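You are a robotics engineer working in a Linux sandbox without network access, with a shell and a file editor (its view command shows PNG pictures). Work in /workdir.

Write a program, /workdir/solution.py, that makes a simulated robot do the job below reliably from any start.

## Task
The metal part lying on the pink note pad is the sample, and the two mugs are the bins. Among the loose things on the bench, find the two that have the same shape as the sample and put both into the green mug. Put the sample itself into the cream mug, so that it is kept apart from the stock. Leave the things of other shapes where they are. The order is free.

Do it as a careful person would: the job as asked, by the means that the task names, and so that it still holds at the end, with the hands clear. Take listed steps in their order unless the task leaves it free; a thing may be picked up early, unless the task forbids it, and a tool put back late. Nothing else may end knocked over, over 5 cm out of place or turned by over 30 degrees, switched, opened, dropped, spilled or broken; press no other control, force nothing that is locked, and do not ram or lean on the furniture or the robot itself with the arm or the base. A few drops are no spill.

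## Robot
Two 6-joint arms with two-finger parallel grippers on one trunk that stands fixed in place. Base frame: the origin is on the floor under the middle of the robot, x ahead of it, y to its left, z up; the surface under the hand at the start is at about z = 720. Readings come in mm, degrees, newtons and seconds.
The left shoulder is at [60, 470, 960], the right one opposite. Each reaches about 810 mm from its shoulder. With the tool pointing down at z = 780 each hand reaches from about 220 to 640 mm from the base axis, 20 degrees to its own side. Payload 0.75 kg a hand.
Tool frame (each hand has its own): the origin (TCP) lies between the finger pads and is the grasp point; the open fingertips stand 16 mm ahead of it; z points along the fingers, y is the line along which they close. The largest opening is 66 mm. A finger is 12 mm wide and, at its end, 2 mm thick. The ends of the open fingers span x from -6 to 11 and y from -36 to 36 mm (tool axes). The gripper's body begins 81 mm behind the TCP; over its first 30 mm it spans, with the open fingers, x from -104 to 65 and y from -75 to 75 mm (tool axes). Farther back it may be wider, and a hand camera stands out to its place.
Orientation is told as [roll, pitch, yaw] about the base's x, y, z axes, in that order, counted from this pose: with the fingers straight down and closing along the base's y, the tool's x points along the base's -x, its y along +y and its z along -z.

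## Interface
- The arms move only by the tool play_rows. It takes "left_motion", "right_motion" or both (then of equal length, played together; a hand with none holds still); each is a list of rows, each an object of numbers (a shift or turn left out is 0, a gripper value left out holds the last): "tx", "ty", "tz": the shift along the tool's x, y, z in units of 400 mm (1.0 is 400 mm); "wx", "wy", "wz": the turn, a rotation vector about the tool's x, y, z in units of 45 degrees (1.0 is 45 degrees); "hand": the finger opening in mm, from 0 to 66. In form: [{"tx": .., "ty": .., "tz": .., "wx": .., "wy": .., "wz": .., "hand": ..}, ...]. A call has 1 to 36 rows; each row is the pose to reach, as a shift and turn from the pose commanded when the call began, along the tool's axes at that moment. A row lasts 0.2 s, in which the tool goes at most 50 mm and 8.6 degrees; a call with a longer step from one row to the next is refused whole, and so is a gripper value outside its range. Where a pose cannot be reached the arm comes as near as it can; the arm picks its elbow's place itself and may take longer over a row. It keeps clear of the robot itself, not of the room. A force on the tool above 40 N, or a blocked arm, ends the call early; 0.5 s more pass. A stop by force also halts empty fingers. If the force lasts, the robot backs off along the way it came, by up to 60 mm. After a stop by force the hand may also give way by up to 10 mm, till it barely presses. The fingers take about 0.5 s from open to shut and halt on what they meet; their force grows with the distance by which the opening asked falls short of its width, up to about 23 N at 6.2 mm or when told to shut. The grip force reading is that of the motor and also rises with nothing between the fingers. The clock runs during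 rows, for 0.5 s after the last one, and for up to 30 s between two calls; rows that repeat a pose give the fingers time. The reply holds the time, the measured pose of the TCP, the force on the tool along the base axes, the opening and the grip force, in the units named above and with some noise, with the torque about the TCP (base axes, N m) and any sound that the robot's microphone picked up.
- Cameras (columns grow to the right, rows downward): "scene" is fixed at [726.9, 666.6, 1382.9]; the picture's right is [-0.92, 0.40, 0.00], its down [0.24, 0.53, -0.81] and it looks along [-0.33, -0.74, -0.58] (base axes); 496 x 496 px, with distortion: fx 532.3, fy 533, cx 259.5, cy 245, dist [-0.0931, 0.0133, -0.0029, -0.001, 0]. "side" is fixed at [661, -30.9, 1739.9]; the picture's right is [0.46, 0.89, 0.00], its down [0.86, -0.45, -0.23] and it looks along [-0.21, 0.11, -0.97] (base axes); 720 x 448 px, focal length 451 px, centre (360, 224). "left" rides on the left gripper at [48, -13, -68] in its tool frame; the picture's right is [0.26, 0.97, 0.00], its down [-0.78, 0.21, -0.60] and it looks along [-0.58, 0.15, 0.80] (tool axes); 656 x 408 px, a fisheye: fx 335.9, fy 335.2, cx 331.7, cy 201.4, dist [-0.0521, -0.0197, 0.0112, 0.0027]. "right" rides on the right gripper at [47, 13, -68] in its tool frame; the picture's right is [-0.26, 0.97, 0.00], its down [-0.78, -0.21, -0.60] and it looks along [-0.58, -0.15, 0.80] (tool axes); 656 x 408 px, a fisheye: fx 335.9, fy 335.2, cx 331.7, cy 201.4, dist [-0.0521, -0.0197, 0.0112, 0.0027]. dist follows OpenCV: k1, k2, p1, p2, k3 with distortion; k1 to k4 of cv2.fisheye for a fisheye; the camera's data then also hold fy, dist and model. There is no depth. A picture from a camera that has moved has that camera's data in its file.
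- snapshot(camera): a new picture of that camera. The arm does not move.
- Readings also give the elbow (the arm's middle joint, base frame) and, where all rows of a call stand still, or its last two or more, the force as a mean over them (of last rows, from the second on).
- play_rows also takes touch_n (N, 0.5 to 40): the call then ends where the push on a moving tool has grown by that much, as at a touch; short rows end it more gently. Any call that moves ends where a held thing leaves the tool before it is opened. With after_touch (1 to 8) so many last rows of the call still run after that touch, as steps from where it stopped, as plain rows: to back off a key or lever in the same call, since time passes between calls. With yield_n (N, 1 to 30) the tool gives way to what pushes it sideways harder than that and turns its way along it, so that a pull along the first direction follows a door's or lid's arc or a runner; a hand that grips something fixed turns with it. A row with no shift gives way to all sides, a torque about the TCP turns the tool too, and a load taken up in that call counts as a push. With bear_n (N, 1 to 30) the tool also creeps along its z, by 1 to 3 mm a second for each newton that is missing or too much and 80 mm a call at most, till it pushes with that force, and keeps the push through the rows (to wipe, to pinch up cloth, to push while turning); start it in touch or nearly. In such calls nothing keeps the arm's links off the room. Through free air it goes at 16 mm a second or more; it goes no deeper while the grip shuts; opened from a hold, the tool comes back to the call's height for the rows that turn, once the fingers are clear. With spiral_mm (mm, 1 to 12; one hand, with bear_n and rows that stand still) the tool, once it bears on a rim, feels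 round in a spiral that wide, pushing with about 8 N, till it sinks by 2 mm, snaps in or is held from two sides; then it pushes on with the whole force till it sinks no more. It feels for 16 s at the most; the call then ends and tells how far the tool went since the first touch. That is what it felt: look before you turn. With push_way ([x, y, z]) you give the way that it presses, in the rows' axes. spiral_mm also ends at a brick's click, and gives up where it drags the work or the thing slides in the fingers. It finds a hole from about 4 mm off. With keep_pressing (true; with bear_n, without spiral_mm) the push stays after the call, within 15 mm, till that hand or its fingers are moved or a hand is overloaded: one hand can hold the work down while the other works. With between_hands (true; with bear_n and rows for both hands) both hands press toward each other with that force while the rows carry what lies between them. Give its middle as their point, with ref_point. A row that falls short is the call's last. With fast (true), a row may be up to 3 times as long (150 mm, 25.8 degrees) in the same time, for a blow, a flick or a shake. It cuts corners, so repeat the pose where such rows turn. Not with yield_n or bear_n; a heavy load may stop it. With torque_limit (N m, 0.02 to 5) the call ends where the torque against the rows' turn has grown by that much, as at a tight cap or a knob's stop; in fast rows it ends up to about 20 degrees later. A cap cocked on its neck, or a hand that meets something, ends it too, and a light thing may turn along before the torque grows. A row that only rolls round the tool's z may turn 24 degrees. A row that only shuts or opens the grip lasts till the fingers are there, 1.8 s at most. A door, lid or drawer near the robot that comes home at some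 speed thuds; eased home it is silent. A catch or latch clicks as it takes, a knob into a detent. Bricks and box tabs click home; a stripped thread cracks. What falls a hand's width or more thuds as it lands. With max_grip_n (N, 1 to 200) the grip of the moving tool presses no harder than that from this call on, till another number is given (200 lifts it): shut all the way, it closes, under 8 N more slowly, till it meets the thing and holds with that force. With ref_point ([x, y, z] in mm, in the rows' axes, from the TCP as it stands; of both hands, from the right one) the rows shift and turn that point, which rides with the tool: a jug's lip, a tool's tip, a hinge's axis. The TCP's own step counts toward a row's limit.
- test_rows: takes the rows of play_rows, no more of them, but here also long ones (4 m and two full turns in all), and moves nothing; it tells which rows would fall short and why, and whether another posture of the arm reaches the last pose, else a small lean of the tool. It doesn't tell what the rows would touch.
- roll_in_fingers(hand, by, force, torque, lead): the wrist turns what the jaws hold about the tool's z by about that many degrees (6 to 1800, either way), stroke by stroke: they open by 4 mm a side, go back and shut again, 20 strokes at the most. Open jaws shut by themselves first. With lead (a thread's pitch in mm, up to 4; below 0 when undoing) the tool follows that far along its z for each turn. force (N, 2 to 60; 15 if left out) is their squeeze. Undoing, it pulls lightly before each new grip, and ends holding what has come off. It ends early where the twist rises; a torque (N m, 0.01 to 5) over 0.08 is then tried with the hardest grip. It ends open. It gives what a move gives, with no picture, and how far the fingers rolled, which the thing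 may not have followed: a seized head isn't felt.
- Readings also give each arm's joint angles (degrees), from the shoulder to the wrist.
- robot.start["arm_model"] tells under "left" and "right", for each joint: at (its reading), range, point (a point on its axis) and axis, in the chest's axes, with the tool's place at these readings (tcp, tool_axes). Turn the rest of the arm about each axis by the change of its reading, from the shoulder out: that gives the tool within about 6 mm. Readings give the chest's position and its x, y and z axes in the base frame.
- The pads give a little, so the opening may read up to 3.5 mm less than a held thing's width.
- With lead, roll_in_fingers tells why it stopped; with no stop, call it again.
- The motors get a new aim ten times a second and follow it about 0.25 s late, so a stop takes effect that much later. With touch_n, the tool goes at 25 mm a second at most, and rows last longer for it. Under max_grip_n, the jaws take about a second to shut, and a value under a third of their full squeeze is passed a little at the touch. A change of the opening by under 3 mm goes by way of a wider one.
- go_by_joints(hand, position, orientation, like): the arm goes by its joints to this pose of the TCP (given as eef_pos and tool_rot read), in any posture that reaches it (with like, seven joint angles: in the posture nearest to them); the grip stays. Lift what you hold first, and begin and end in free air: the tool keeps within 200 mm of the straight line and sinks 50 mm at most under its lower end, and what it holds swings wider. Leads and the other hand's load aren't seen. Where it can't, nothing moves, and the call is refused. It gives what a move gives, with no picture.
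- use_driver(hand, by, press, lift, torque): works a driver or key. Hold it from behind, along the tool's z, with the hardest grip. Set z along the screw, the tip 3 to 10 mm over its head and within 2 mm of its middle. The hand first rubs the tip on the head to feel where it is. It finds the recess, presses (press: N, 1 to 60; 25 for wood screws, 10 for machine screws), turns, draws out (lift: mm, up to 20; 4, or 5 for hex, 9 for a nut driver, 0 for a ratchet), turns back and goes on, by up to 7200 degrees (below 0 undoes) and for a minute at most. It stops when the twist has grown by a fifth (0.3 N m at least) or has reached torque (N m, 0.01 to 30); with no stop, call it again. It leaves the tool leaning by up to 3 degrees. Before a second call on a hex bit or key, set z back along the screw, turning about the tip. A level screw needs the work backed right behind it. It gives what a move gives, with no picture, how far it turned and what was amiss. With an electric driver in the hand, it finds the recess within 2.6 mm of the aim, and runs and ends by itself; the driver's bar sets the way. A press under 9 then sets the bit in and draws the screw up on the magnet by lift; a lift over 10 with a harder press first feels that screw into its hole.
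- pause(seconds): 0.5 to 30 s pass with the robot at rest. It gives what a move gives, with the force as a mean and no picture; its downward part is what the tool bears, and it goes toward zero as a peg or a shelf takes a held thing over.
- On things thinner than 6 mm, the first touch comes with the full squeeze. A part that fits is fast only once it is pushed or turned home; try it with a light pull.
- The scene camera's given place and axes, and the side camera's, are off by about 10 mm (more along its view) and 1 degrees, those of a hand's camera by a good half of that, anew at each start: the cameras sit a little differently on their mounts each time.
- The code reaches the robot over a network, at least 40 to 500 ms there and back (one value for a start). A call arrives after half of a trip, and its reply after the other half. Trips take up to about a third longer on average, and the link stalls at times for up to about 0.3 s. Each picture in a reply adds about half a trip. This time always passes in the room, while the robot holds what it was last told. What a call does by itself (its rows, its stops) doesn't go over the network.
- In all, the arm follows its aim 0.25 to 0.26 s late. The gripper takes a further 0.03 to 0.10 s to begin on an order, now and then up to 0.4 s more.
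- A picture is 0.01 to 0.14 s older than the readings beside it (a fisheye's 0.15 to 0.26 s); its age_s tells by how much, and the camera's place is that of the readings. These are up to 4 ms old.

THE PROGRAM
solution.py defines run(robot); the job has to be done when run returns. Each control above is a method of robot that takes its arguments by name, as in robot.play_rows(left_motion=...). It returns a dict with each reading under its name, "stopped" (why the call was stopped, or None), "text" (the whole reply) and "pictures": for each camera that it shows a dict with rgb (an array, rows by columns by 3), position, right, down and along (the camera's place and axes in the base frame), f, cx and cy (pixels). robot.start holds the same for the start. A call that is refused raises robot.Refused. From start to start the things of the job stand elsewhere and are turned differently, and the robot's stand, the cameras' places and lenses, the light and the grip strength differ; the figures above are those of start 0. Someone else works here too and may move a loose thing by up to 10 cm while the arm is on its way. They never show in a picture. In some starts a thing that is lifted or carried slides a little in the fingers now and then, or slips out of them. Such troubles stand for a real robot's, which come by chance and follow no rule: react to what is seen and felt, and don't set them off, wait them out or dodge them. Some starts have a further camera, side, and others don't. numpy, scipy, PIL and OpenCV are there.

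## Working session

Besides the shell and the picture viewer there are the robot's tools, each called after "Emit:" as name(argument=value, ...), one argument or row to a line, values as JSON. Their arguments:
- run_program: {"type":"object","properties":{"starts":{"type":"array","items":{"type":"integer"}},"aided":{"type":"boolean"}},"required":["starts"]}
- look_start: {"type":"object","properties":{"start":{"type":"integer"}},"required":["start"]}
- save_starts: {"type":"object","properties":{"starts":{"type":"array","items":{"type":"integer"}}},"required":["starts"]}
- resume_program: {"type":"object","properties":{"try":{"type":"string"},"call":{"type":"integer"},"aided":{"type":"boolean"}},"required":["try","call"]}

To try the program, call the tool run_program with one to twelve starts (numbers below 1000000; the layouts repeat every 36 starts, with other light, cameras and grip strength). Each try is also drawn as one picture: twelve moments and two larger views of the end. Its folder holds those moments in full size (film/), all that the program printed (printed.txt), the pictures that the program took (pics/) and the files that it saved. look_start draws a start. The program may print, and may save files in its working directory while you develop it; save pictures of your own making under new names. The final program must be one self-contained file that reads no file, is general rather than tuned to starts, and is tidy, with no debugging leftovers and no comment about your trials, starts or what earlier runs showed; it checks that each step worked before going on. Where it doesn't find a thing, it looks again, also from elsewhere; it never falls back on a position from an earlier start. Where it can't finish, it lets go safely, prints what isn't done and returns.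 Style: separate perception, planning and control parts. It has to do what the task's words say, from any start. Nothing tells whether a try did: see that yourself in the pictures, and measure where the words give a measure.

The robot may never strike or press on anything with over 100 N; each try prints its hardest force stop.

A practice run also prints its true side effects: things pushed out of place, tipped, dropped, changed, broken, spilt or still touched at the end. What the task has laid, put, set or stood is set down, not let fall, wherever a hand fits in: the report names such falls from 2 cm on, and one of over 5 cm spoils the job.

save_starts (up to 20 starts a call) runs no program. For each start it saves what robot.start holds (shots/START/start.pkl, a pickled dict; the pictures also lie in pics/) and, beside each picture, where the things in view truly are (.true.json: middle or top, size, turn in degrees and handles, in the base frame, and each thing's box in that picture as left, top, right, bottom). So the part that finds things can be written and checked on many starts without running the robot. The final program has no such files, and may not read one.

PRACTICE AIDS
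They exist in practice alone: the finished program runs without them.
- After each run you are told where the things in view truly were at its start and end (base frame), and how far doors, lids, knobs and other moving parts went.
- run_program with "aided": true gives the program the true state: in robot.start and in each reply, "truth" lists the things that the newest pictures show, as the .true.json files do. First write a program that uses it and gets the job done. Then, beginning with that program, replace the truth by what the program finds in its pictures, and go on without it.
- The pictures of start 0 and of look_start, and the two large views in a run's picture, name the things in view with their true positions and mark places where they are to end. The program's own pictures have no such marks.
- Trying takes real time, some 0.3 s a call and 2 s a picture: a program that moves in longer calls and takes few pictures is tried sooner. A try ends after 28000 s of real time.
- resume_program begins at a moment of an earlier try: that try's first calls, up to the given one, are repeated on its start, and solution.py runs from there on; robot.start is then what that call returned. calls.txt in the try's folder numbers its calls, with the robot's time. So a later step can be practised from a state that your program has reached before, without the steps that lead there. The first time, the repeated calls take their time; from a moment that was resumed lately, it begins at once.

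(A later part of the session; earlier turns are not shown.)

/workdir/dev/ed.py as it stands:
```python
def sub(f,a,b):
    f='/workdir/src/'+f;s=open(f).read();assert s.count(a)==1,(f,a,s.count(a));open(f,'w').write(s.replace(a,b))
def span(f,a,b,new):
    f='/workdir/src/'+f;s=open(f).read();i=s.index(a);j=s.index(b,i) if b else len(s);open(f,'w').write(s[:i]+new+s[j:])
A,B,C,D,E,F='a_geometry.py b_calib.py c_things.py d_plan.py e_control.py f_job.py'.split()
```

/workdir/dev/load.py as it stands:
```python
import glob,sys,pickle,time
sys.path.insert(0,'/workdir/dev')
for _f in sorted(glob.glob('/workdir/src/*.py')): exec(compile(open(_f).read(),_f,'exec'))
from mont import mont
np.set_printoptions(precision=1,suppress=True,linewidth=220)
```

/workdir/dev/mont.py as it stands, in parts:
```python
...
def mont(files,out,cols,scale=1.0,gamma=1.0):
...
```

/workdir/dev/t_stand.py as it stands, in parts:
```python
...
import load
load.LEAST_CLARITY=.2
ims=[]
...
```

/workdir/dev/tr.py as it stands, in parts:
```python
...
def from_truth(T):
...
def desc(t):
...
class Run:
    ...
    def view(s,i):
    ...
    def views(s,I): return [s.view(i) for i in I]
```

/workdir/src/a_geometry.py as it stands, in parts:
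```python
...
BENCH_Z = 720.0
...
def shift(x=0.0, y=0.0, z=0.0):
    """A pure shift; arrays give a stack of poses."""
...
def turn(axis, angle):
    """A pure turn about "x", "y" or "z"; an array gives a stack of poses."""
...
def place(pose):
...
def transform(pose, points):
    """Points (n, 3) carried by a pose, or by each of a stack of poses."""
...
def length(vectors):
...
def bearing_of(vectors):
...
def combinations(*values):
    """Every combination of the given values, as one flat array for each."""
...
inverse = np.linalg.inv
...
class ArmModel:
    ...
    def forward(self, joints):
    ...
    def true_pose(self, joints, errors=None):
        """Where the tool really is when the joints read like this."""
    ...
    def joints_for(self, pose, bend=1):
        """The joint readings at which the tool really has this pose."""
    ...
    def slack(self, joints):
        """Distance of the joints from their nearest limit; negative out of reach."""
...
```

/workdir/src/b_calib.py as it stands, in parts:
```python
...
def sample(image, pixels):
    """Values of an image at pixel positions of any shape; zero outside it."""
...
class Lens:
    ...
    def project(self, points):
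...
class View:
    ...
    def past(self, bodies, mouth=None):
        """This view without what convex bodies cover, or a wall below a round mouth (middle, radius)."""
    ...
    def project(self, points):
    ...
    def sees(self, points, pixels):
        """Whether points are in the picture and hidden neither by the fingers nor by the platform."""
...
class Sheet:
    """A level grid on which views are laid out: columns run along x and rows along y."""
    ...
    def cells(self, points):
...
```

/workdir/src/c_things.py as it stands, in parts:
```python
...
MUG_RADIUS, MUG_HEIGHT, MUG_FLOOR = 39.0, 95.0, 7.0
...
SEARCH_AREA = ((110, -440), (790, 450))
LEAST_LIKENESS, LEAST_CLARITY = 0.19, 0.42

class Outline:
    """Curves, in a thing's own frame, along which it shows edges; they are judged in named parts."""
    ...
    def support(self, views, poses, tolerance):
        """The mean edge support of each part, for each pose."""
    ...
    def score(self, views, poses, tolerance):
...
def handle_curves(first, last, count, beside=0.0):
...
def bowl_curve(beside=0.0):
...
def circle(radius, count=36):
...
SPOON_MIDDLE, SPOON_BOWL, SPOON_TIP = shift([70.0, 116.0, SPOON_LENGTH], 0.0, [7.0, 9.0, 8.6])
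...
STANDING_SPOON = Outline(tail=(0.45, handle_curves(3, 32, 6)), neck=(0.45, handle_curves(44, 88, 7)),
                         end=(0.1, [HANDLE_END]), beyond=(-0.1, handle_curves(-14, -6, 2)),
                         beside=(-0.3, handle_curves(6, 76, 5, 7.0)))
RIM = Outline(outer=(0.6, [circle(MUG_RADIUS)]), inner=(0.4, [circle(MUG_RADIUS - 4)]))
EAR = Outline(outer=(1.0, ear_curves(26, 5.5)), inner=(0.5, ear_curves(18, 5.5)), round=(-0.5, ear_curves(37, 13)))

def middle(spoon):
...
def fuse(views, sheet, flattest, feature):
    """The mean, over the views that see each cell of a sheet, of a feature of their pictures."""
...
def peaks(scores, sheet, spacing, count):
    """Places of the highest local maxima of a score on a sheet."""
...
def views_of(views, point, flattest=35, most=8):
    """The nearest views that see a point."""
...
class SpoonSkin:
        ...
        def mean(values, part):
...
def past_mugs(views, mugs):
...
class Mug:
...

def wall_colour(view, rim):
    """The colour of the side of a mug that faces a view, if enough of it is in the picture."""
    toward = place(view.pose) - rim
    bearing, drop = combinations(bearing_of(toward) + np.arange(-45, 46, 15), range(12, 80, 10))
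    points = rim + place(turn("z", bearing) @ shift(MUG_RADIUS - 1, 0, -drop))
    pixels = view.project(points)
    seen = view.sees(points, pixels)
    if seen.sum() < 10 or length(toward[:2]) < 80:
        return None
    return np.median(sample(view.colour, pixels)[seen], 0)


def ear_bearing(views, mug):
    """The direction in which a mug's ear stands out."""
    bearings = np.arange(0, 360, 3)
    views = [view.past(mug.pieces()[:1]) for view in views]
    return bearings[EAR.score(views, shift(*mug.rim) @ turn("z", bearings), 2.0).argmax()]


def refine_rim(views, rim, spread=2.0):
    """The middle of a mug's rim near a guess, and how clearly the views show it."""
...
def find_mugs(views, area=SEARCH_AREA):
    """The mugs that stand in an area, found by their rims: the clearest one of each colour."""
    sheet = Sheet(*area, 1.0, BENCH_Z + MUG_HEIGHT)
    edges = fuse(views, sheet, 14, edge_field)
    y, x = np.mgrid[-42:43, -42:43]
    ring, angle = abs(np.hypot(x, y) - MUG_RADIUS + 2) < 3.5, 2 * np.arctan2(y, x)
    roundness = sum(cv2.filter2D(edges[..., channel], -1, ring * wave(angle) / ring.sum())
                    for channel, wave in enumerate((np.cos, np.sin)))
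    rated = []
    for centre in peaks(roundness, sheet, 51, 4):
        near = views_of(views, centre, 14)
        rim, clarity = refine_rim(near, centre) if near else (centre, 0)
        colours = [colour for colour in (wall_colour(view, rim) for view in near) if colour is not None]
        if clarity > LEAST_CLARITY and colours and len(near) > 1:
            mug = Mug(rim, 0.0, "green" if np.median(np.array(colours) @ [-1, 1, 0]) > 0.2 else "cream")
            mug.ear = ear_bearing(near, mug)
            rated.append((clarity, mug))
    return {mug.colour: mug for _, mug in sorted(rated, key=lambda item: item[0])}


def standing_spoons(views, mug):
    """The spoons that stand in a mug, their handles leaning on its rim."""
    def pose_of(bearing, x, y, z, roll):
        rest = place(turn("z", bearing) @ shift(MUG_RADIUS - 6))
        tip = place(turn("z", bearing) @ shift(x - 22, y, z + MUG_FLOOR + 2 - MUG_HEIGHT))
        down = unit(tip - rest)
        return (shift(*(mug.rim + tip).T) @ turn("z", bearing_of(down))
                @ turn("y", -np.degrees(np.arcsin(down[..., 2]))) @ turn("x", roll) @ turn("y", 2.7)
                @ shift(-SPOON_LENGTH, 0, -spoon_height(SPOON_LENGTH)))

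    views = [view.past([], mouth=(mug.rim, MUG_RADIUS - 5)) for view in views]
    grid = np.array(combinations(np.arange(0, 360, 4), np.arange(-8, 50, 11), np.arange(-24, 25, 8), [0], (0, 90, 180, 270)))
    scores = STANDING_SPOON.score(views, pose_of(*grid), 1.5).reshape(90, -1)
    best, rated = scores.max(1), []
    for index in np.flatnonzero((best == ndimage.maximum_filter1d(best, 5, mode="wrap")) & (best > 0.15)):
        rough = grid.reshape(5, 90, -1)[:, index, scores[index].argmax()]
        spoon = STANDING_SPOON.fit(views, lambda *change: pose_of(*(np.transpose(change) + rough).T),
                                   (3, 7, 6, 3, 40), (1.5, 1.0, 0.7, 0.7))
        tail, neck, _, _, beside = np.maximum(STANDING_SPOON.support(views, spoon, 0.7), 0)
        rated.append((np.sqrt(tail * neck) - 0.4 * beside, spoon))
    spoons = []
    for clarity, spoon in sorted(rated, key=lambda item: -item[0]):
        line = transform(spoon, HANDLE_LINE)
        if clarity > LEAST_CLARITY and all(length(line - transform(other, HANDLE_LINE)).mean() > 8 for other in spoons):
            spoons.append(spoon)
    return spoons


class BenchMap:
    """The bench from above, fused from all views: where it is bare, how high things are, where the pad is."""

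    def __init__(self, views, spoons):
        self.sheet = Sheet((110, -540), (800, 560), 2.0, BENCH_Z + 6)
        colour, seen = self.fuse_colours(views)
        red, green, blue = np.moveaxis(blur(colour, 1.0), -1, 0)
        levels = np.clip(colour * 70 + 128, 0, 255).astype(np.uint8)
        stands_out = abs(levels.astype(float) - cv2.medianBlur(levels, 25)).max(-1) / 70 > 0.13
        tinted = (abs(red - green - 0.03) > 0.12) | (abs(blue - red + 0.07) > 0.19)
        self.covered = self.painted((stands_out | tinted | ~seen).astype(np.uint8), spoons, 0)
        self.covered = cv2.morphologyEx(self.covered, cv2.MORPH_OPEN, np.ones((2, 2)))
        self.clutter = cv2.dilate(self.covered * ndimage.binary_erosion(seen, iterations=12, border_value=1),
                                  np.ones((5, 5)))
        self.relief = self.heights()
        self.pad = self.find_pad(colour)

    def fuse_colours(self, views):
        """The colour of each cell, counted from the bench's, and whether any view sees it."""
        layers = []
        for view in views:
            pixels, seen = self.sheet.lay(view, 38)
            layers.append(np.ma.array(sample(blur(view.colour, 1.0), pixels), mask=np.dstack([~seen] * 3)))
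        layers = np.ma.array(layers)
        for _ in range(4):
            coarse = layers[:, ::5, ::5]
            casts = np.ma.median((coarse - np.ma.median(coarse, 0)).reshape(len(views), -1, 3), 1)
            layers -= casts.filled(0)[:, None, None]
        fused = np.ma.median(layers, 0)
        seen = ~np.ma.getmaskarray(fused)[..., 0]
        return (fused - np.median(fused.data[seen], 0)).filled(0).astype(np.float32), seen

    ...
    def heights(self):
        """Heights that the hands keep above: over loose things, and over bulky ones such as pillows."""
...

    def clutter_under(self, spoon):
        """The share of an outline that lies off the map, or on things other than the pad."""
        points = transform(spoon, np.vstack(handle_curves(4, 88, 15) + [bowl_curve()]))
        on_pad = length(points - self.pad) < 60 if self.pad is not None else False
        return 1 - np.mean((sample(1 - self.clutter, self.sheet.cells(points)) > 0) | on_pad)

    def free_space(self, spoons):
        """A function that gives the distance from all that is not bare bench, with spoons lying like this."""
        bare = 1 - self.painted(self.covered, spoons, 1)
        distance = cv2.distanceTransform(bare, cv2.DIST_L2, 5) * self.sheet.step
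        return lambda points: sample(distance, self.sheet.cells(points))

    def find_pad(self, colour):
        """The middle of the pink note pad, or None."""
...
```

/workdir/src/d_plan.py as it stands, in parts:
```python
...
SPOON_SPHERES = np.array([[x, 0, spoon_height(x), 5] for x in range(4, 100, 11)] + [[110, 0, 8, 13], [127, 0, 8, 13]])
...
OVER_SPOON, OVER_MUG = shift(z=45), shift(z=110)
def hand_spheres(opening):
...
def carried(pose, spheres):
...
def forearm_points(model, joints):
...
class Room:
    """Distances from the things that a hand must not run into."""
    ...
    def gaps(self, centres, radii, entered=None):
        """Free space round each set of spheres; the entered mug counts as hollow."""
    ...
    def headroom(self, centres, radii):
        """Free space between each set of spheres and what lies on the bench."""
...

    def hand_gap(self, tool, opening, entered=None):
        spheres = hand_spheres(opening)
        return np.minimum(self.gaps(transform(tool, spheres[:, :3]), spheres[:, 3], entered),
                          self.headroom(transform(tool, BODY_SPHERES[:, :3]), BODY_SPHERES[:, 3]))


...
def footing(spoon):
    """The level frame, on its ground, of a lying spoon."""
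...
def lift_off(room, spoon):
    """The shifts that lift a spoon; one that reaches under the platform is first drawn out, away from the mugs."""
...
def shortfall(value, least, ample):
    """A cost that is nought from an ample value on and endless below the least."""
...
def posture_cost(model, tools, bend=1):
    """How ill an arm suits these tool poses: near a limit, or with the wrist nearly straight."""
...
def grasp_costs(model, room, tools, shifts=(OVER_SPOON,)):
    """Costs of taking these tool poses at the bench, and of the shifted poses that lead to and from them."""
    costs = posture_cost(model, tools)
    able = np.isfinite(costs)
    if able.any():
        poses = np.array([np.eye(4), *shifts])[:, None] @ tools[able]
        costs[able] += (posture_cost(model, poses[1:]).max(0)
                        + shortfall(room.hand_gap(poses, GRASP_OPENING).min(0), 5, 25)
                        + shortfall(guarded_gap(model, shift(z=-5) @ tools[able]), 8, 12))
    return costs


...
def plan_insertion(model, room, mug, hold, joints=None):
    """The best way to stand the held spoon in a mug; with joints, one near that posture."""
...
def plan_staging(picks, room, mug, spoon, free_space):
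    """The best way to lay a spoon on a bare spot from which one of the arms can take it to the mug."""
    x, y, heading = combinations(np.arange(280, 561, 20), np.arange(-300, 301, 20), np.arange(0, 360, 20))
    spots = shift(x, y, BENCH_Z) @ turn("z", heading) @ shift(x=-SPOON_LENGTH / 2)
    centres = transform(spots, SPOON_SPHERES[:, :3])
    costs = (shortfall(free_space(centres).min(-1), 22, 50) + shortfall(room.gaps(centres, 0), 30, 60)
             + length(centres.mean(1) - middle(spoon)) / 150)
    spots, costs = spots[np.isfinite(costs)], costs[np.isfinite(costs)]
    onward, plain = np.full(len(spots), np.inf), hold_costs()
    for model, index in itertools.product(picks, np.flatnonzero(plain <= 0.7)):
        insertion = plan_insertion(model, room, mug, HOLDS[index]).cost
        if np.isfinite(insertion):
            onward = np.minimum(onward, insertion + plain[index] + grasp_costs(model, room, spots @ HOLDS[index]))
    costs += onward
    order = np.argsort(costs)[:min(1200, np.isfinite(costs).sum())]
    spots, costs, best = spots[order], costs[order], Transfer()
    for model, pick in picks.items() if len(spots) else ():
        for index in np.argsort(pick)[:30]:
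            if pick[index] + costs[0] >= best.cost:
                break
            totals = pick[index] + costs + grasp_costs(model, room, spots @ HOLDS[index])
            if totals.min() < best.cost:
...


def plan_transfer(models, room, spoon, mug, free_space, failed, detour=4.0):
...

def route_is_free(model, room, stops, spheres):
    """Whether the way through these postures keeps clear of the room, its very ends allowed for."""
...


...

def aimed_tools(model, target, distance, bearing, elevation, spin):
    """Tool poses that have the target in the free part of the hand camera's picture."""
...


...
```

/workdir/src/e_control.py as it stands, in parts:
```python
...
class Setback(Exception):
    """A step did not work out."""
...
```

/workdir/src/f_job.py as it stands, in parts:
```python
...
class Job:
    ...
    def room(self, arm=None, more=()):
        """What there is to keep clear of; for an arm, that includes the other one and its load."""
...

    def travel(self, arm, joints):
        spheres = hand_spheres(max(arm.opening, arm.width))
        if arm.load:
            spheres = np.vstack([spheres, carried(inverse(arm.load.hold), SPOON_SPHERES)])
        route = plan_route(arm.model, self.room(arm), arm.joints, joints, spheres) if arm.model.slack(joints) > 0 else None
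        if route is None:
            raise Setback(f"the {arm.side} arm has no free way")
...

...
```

View /tmp/a.png

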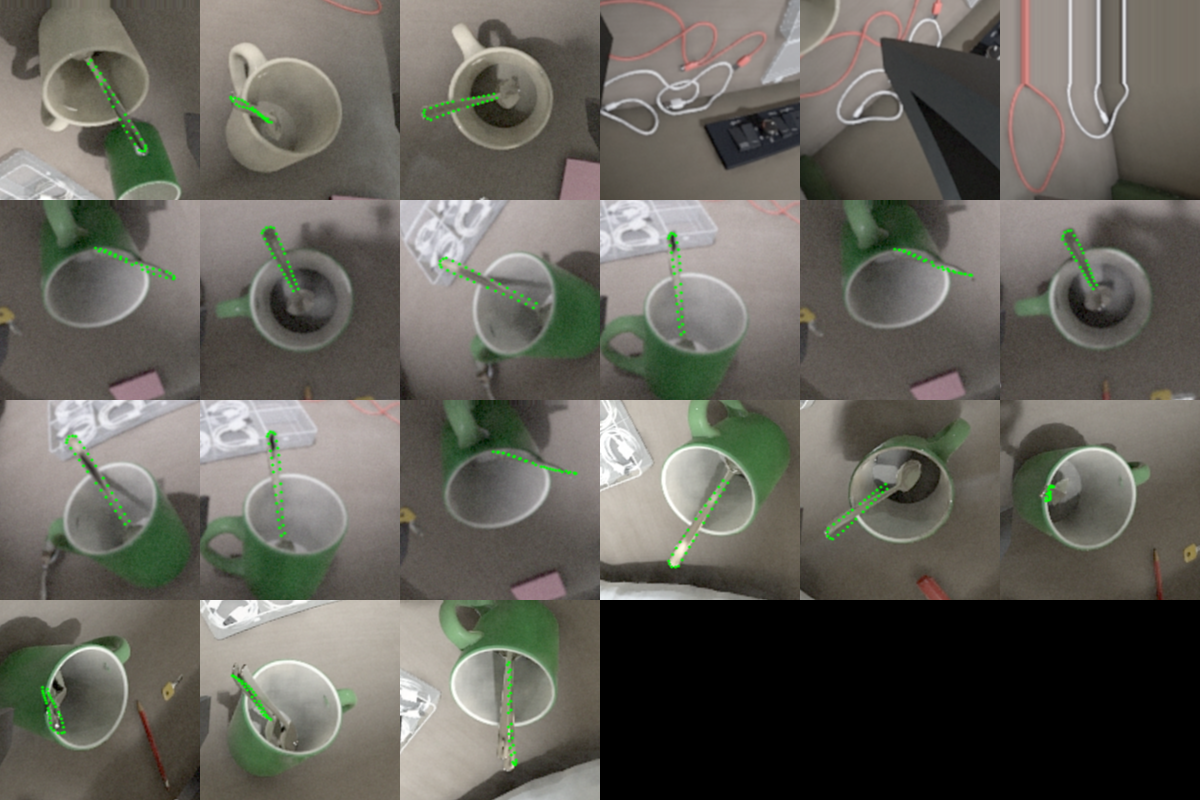

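```bash
cd /workdir/dev; grep -m3 find_mugs ../runs/014_start5/job.txt; cat > t_mug.py <<'E'
from tr import *
import load
out=[]
def cands(views,area=SEARCH_AREA):
    sheet = Sheet(*area, 1.0, BENCH_Z + MUG_HEIGHT)
    edges = fuse(views, sheet, 14, edge_field)
    y, x = np.mgrid[-42:43, -42:43]
    ring, angle = abs(np.hypot(x, y) - MUG_RADIUS + 2) < 3.5, 2 * np.arctan2(y, x)
    roundness = sum(cv2.filter2D(edges[..., channel], -1, ring * wave(angle) / ring.sum()) for channel, wave in enumerate((np.cos, np.sin)))
    return peaks(roundness, sheet, 51, 4)
for r in sys.argv[2:]:
    R=Run(r);n=0
    for name,I,a,res in R.calls:
        if name!='find_mugs': continue
        n+=1
        if n>7: break
        V=R.views(I);T=from_truth([t for i in I for t in R.L[i]['truth']])[0]
        for k,c in enumerate(cands(V,*a)):
            near=views_of(V,c,14)
            if len(near)<2: continue
            rim,cl=refine_rim(near,c);ok=min(length(t.rim-rim) for t in T)<20
            per=[RIM.score([v],shift(*rim-[0,0,1]),.8) for v in near if v.sees(rim+circle(39),v.project(rim+circle(39))).mean()>.7]
            out.append((r,I[0],len(I),k,ok,cl,rim,np.array(per),length(rim[:2]-np.mean(a[0],0)) if a else 0))
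pickle.dump(out,open(sys.argv[1],'wb'))
E
export OMP_NUM_THREADS=1; python3 t_mug.py /tmp/m1.pk 14_3 14_5 14_7 14_8 14_18 14_19 14_24 & python3 t_mug.py /tmp/m2.pk 14_27 10_1 10_2 10_4 10_6 10_9 9_0; wait; python3 - <<'E'
import pickle,numpy as np
np.set_printoptions(precision=2,suppress=True,linewidth=200,legacy='1.25')
O=pickle.load(open('/tmp/m1.pk','rb'))+pickle.load(open('/tmp/m2.pk','rb'))
p=lambda o:print(*o[:5],'%.2f'%o[5],o[6].round(),o[7],int(o[8]))
for o in sorted([o for o in O if o[4]],key=lambda o:o[5])[:10]: p(o)
print(np.percentile([o[5] for o in O if o[4]],[10,50,90]),np.percentile([o[6][2] for o in O if o[4]],[0,2,50,98,100]))
for o in sorted([o for o in O if not o[4]],key=lambda o:-o[5])[:10]: p(o)
E
```

```text
 59 find_mugs 0-17 [('cream', array([ 602., -178.,  817.]), 282), ('green', array([484.,  86., 815.]), 87)]
104 find_mugs 24-26 [('cream', array([ 787., -154.,  818.]), 162)]
114 find_mugs 27-29 [('cream', array([ 603., -179.,  816.]), 279)]
10_1 29 3 0 True 0.45 [ 612. -137.  816.] [0.47 0.43 0.45] 1
14_3 27 3 0 True 0.47 [ 497. -104.  816.] [0.55 0.38 0.49] 0
14_3 24 3 0 True 0.50 [ 497. -103.  816.] [0.52 0.5  0.5 ] 2
14_18 24 3 0 True 0.53 [494. -97. 816.] [0.55 0.44 0.59] 1
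9_0 27 3 0 True 0.54 [ 647. -132.  814.] [0.51 0.61 0.49] 1
10_2 24 3 0 True 0.54 [ 528. -127.  818.] [0.56 0.59 0.46] 1
14_5 24 3 0 True 0.55 [ 602. -178.  815.] [0.56 0.51 0.57] 0
14_5 39 3 0 True 0.56 [483.  86. 815.] [0.65 0.52 0.51] 0
14_27 24 3 0 True 0.56 [564. -81. 815.] [0.56 0.58 0.54] 0
14_5 64 3 0 True 0.57 [483.  86. 815.] [0.63 0.57 0.51] 1
[0.59 0.67 0.78] [811.56 812.42 815.03 818.31 819.06]
14_5 24 3 1 False 0.55 [ 787. -154.  818.] [0.5] 186
14_24 0 18 2 False 0.47 [ 781. -198.  818.] [0.6] 0
9_0 27 3 2 False 0.45 [827. -96. 812.] [0.28] 185
14_19 0 18 2 False 0.37 [ 759. -149.  814.] [ 0.58  0.53 -0.11] 0
14_7 0 18 2 False 0.35 [ 761. -146.  815.] [0.45 0.57] 0
14_18 35 3 1 False 0.35 [607. 387. 816.] [0.38 0.33] 217
14_5 27 3 1 False 0.35 [ 843. -146.  819.] [0.46 0.48 0.1 ] 56
14_5 27 3 3 False 0.32 [ 644. -242.  817.] [] 168
14_5 27 3 2 False 0.31 [ 794. -167.  813.] [0.39 0.39 0.17] 14
10_2 0 18 2 False 0.30 [ 761. -145.  814.] [0.45 0.58 0.14 0.03] 0
```

```bash
cd /workdir/dev; python3 - <<'E'
from tr import *
np.set_printoptions(precision=2,suppress=True,linewidth=200,legacy='1.25')
O=pickle.load(open('/tmp/m1.pk','rb'))+pickle.load(open('/tmp/m2.pk','rb'))
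WALL=Outline(sides=(1.0,[np.linspace([6,s*38.4,-12],[6,s*37.5,-85],10) for s in(-1,1)]))
X=[];R=None
for o in O:
    if o[5]<.25: continue
    if R is None or R.n!=o[0]: R=Run(o[0]);R.n=o[0]
    near=[v for v in views_of(R.views(range(o[1],o[1]+o[2])),o[6],14) if length((place(v.pose)-o[6])[:2])>80]
    s=[WALL.score([v],shift(*o[6])@turn('z',bearing_of(place(v.pose)-o[6])),1.2) for v in near]
    X.append((o[4],np.mean(s) if s else 0,o[5]))
X=np.array(X);ok=X[:,0]>0
print(np.sort(X[ok,1])[:10],np.median(X[ok,1]));print(X[~ok][np.argsort(-X[~ok,1])[:8],1:].T,(~ok).sum())
E
```

```text
[0.26 0.29 0.29 0.3  0.3  0.33 0.36 0.37 0.38 0.42] 0.5360175192560509
[[ 0.38  0.24  0.13  0.07  0.07  0.07 -0.   -0.01]
 [ 0.32  0.31  0.35  0.28  0.29  0.26  0.26  0.45]] 25
```

```bash
cd /workdir/dev; python3 - <<'EOF'
from ed import *
sub(C,'''EAR = Outline(''','''WALL = Outline(sides=(1.0, [np.linspace([6, sign * 38.4, -12], [6, sign * 37.5, -85], 10) for sign in (-1, 1)]))
EAR = Outline(''')
span(C,'def wall_colour(view, rim):','def ear_bearing','''def judge_wall(view, rim):
    """How clear the outline and how green the colour of a mug's side is; None if the view doesn't show it."""
    toward = place(view.pose) - rim
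    facing = shift(*rim) @ turn("z", bearing_of(toward))
    bearing, drop = combinations(range(-45, 46, 15), range(12, 80, 10))
    points = place(facing @ turn("z", bearing) @ shift(MUG_RADIUS - 1, 0, -drop))
    pixels = view.project(points)
    seen = view.sees(points, pixels)
    if seen.sum() < 10 or length(toward[:2]) < 80:
        return None
    return WALL.score([view], facing, 1.2), np.median(sample(view.colour, pixels)[seen] @ [-1, 1, 0])


''')
span(C,'        colours = [colour for colour in (wall_colour','    return {mug.colour','''        walls = [wall for wall in (judge_wall(view, rim) for view in near) if wall]
        outline, greenness = np.median(walls, 0) if walls else (0, 0)
        if clarity > 0.38 and outline > 0.15:
            mug = Mug(rim, 0.0, "green" if greenness > 0.2 else "cream")
            mug.ear = ear_bearing(near, mug)
            rated.append((clarity * outline * min(len(near), 3), mug))
''')
span(C,'        tail, neck, _, _, beside = np.maximum(STANDING','class BenchMap','''        fitted.append(spoon)
    spoons = []
    for spoon in sorted(fitted, key=lambda spoon: -standing_clarity(views, spoon)):
        if standing_clarity(views, spoon) > LEAST_CLARITY:
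            spoons.append(spoon)
            # What one handle explains must not count for another.
            pieces = [transform(spoon, np.vstack(handle_curves(at, at + 35, 3))) for at in (0, 35, 70, 105)]
            views = [view.past(pieces, view.mouth) for view in views]
    return spoons


''')
sub(C,'best, rated = scores.max(1), []','best, fitted = scores.max(1), []')
sub(C,'''def standing_spoons(views, mug):''','''def standing_clarity(views, spoon):
    tail, neck, _, _, beside = np.maximum(STANDING_SPOON.support(views, spoon, 0.7), 0)
    return np.sqrt(tail * neck) - 0.4 * beside


def standing_spoons(views, mug):''')
sub(C,'= 0.19, 0.42','= 0.19, 0.3')
span(C,'        self.clutter = cv2.dilate(','    def fuse_colours','''        self.relief = self.heights()
        self.pad = self.find_pad(colour)
        things = self.covered * ndimage.binary_erosion(seen, iterations=12, border_value=1)
        if self.pad is not None:
            things[length(self.sheet.points - self.pad) < 66] = 0
        self.clearance = cv2.distanceTransform(1 - things, cv2.DIST_L2, 5) * self.sheet.step

''')
span(C,'    def clutter_under','    def free_space','''    def clearance_at(self, points):
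        """The distance from the things that are to be left alone; nought off the map."""
        return sample(self.clearance, self.sheet.cells(points))

    def clutter_under(self, spoon):
        """The share of a spoon's outline that lies on such things."""
        return np.mean(self.clearance_at(transform(spoon, np.vstack(handle_curves(4, 88, 15) + [bowl_curve()]))) < 5)

''')

sub(D,'''    def hand_gap(self''','''    def drop_risk(self, points):
        """For each set of points of a spoon: how apt it is to hit something if it falls from there."""
        clear = self.bench.clearance_at(points)
        for mug in self.mugs:
            clear = np.minimum(clear, length((points - mug.rim)[..., :2]))
        return np.exp(-clear / (15 + 0.25 * abs(points[..., 2] - BENCH_Z))).mean(-1)

    def crowding(self, tools):
        """A cost for fingers that would come down on or next to other things."""
        points = transform(tools, np.array([[2, y, z] for y, z in ((-13, 14), (13, 14), (-22, -4), (22, -4))]))
        return 10 * np.clip(1 - self.bench.clearance_at(points).min(-1) / 16, 0, 1) ** 2

    def hand_gap(self''')
sub(D,'''        costs[able] += (posture_cost(model, poses[1:]).max(0)
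''','''        costs[able] += (posture_cost(model, poses[1:]).max(0) + room.crowding(tools[able])
''')
span(D,'def route_is_free','def aimed_tools','''def postures_along(stops, count):
    return np.vstack([np.linspace(first, last, count) for first, last in zip(stops, stops[1:])])


def route_is_free(model, room, stops, spheres):
    """Whether the way through these postures keeps clear of the room, its very ends allowed for."""
    path = postures_along(stops, 25)
    centres = transform(model.true_pose(path), spheres[:, :3])
    for gap in (room.gaps(centres, spheres[:, 3]), room.headroom(centres, spheres[:, 3]),
                room.gaps(forearm_points(model, path), 45)):
        needed = [min(gap[end], 15) - 4 + length(centres - centres[end]).min(-1) / 8 for end in (0, -1)]
        if np.any(gap < np.minimum(np.minimum(*needed), 22)):
            return False
    return True


def plan_route(model, room, start, goal, opening, hold=None):
    """Postures to pass from one to another. A held spoon is carried over bare bench, where a fall does no harm."""
    def exits(joints, offsets):
        moved = model.joints_for(shift(*np.transpose(offsets)) @ model.true_pose(joints), 1 if joints[4] >= 0 else -1)
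        return [[]] + [[stop] for stop in moved if model.slack(stop) > 1 and abs(stop - joints).max() < 70]

    def cost(route):
        extent = length(np.diff(place(model.forward(np.array([start] + route))), axis=0)).sum() + 60 * len(route)
        if hold is None:
            return extent
        spoon = transform(model.true_pose(postures_along([start] + route, 10)) @ inverse(hold), SPOON_SPHERES[::2, :3])
        return extent + 12 * room.drop_risk(spoon[1:]) @ (length(np.diff(spoon, axis=0)).mean(-1) + 3)

    raised = [(0, 0, 60), (0, 0, 130), (60, 0, 60), (-60, 0, 60)]
    spheres, aside, routes = hand_spheres(opening), [], []
    if hold is not None:
        spheres = np.vstack([spheres, carried(inverse(hold), SPOON_SPHERES)])
        aside = [*circle(70, 8), *circle(150, 8)]
    for first, last in itertools.product(exits(start, raised + aside), exits(goal, raised)):
        halfway = (([start] + first)[-1] + (last + [goal])[0]) / 2
        bypasses = [halfway + [0, -rise, fold, 0, 0, 0] for rise, fold in ((8, 0), (16, 0), (28, 0), (30, 25))]
        for between in [[]] + [[stop] for stop in bypasses if model.slack(stop) > 1]:
            routes.append(first + between + last + [goal])
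    return next((route for route in sorted(routes, key=cost)
                 if route_is_free(model, room, [start] + route, spheres)), None)


''')
sub(D,'shortfall(free_space(centres).min(-1), 22, 50)','shortfall(free_space(centres).min(-1), 22, 70)')
span(F,'    def travel(self','        if route is None','''    def travel(self, arm, joints):
        if arm.model.slack(joints) < 0:
            raise Setback(f"the {arm.side} arm does not reach there")
        route = plan_route(arm.model, self.room(arm), arm.joints, joints, max(arm.opening, arm.width),
                           arm.load.hold if arm.load else None)
''')
EOF
sed -i 's/^load.LEAST_CLARITY=.2/load.LEAST_CLARITY=.27/' t_stand.py
cat > t_route.py <<'E'
from tr import *
ims=[]
for r in sys.argv[1:]:
    R=Run(r);V=R.views(range(18));G=find_mugs(V);S=[c for c in R.calls if c[0]=='find_spoons'][0][3];B=BenchMap(past_mugs(V,G.values()),S);room=Room(B,G.values())
    print(r,[[round(standing_clarity([v.past([],(m.rim,34)) for v in views_of(V,m.rim,14,3)],p),2) for p in standing_spoons(views_of(V,m.rim,14,3),m)] for m in G.values()])
    im=np.dstack([np.clip(255-B.clearance*5,0,255)*.6]*3).astype(np.uint8);c=lambda p:tuple(B.sheet.cells(p).round().astype(int).tolist())
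    for m in G.values(): cv2.circle(im,c(m.rim),20,(0,255,0))
    for s,col in zip(S,[(0,0,255),(255,120,0),(0,255,255)]):
        mug=G['cream' if length(middle(s)-B.pad)<40 else 'green'];t=plan_transfer(R.M.values(),room,s,mug,B.free_space([o for o in S if o is not s]),[]);m=R.M[t.side]
        q0=m.joints_for(lift_off(room,s)[-1]@footing(s)@t.hold)
        if t.spot is None: i=plan_insertion(m,room,mug,t.hold,q0);q1=m.joints_for(OVER_MUG@i.tool,i.bend)
        else: q1=m.joints_for(shift(z=55)@t.spot@t.hold)
        t0=time.time();rt=plan_route(m,room,q0,q1,6,t.hold);print('  ',desc(t),len(rt),'%.1fs'%(time.time()-t0))
        for P in m.true_pose(postures_along([q0]+rt,6))@inverse(t.hold): cv2.line(im,c(place(P)),c(place(P@SPOON_TIP)),col);cv2.circle(im,c(place(P@SPOON_BOWL)),3,col)
    ims.append(im[80:480])
mont(ims,'/tmp/a.png',4)
E
export OMP_NUM_THREADS=1; python3 t_stand.py 14_3 14_5 14_7 14_8 14_18 14_19 14_24 14_27 10_1 10_2 10_4 | sed 's/([^)]*)//g' | paste -sd'|' > /tmp/s.txt; cat /tmp/s.txt; python3 t_route.py 14_3 14_5 14_7 14_8 14_18 14_19 14_24 14_27
```

```text
14_3 24 1 +0.41|14_3 27 1 +0.51|14_3 36 1 +0.52 F0.34 F0.28|14_3 48 2 +0.51 +0.51 +0.36|14_5 24 0|14_5 27 1 +0.71 F0.49 F0.38|14_5 36 1 +0.38|14_5 39 1 +0.39|14_5 64 1 +0.35|14_5 67 1 +0.43|14_5 76 2 +0.46 +0.43|14_7 24 1 +0.69|14_7 38 1 +0.56 F0.36|14_7 47 2 +0.56 +0.50 +0.45|14_8 24 1 +0.64|14_8 33 1 +0.34|14_8 36 1 +0.51|14_8 45 2 +0.39|14_18 24 1 +0.55|14_18 41 1 +0.61 +0.44 F0.32|14_18 53 2 +0.55 +0.45 F0.29|14_19 30 1 +0.61|14_19 48 1 +0.46|14_19 66 2 +0.51 +0.49|14_24 27 1 +0.61|14_24 36 1 +0.58 F0.34 F0.32|14_24 45 2 +0.52 +0.51 F0.35|14_27 24 1 +0.63|14_27 36 1 +0.51 F0.30|14_27 53 2 +0.62 +0.59 F0.38|10_1 29 1 +0.68|10_1 43 1 +0.49 +0.28|10_1 52 2 +0.58 +0.57 F0.35 F0.33|10_2 24 1 +0.71|10_2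 33 1 +0.43|10_2 45 2 +0.71 +0.41|10_4 27 1 +0.69|10_4 45 1 +0.48|10_4 104 2 +0.54 +0.53 F0.40
14_3 [[], [np.float64(0.44), np.float64(0.33)]]
   4.6 l d47 z0.0 t0 r-0  3 0.3s
   4.2 r d47 z0.0 t15 r-0 F 2 0.2s
   2.3 r d47 z0.0 t10 r-0  2 0.3s
14_5 [[], [np.float64(0.3)]]
   2.8 r d47 z0.0 t10 r-0  3 0.2s
   2.2 l d47 z0.0 t10 r-0  2 0.4s
   2.2 r d47 z0.0 t10 r-0  2 0.3s
14_7 [[], [np.float64(0.57), np.float64(0.5)]]
   2.2 l d47 z0.0 t10 r-0  3 0.3s
   5.5 l d47 z1.1 t5 r6  2 0.2s
   2.2 r d47 z0.0 t10 r-0  3 0.3s
14_8 [[np.float64(0.43), np.float64(0.32)], [np.float64(0.48), np.float64(0.37)]]
   5.2 l d47 z0.0 t0 r-0  2 0.3s
   5.0 l d47 z1.1 t10 r6  2 0.2s
   2.2 r d47 z0.0 t10 r-0  2 0.2s
14_18 [[np.float64(0.45), np.float64(0.37)], [np.float64(0.39)]]
   11.4 l d55 z1.1 t-20 r6  via 340 160 -19 1 0.3s
   12.7 r d55 z1.1 t-25 r-6  via 400 20 -100 1 0.3s
   2.2 r d47 z0.0 t10 r-0  2 0.3s
14_19 [[np.float64(0.49)], [np.float64(0.52), np.float64(0.41), np.float64(0.32)]]
   2.7 r d47 z0.0 t5 r-0  via 360 -20 0 1 0.3s
   12.7 l d55 z0.0 t-30 r-0  via 300 240 -160 2 0.3s
   2.2 r d47 z0.0 t10 r-0  3 0.2s
14_24 [[np.float64(0.45), np.float64(0.31)], [np.float64(0.43)]]
   16.4 l d55 z2.3 t5 r-12  3 0.3s
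   6.6 l d47 z0.0 t0 r-0 F 3 0.3s
   2.2 r d47 z0.0 t10 r-0  2 0.3s
14_27 [[np.float64(0.45), np.float64(0.41)], [np.float64(0.44), np.float64(0.36), np.float64(0.32)]]
   11.9 r d55 z1.1 t-20 r-6  via 360 20 -120 1 0.3s
   5.2 l d47 z0.0 t-5 r-0  3 0.3s
   2.2 r d47 z0.0 t10 r-0  2 0.3s
```

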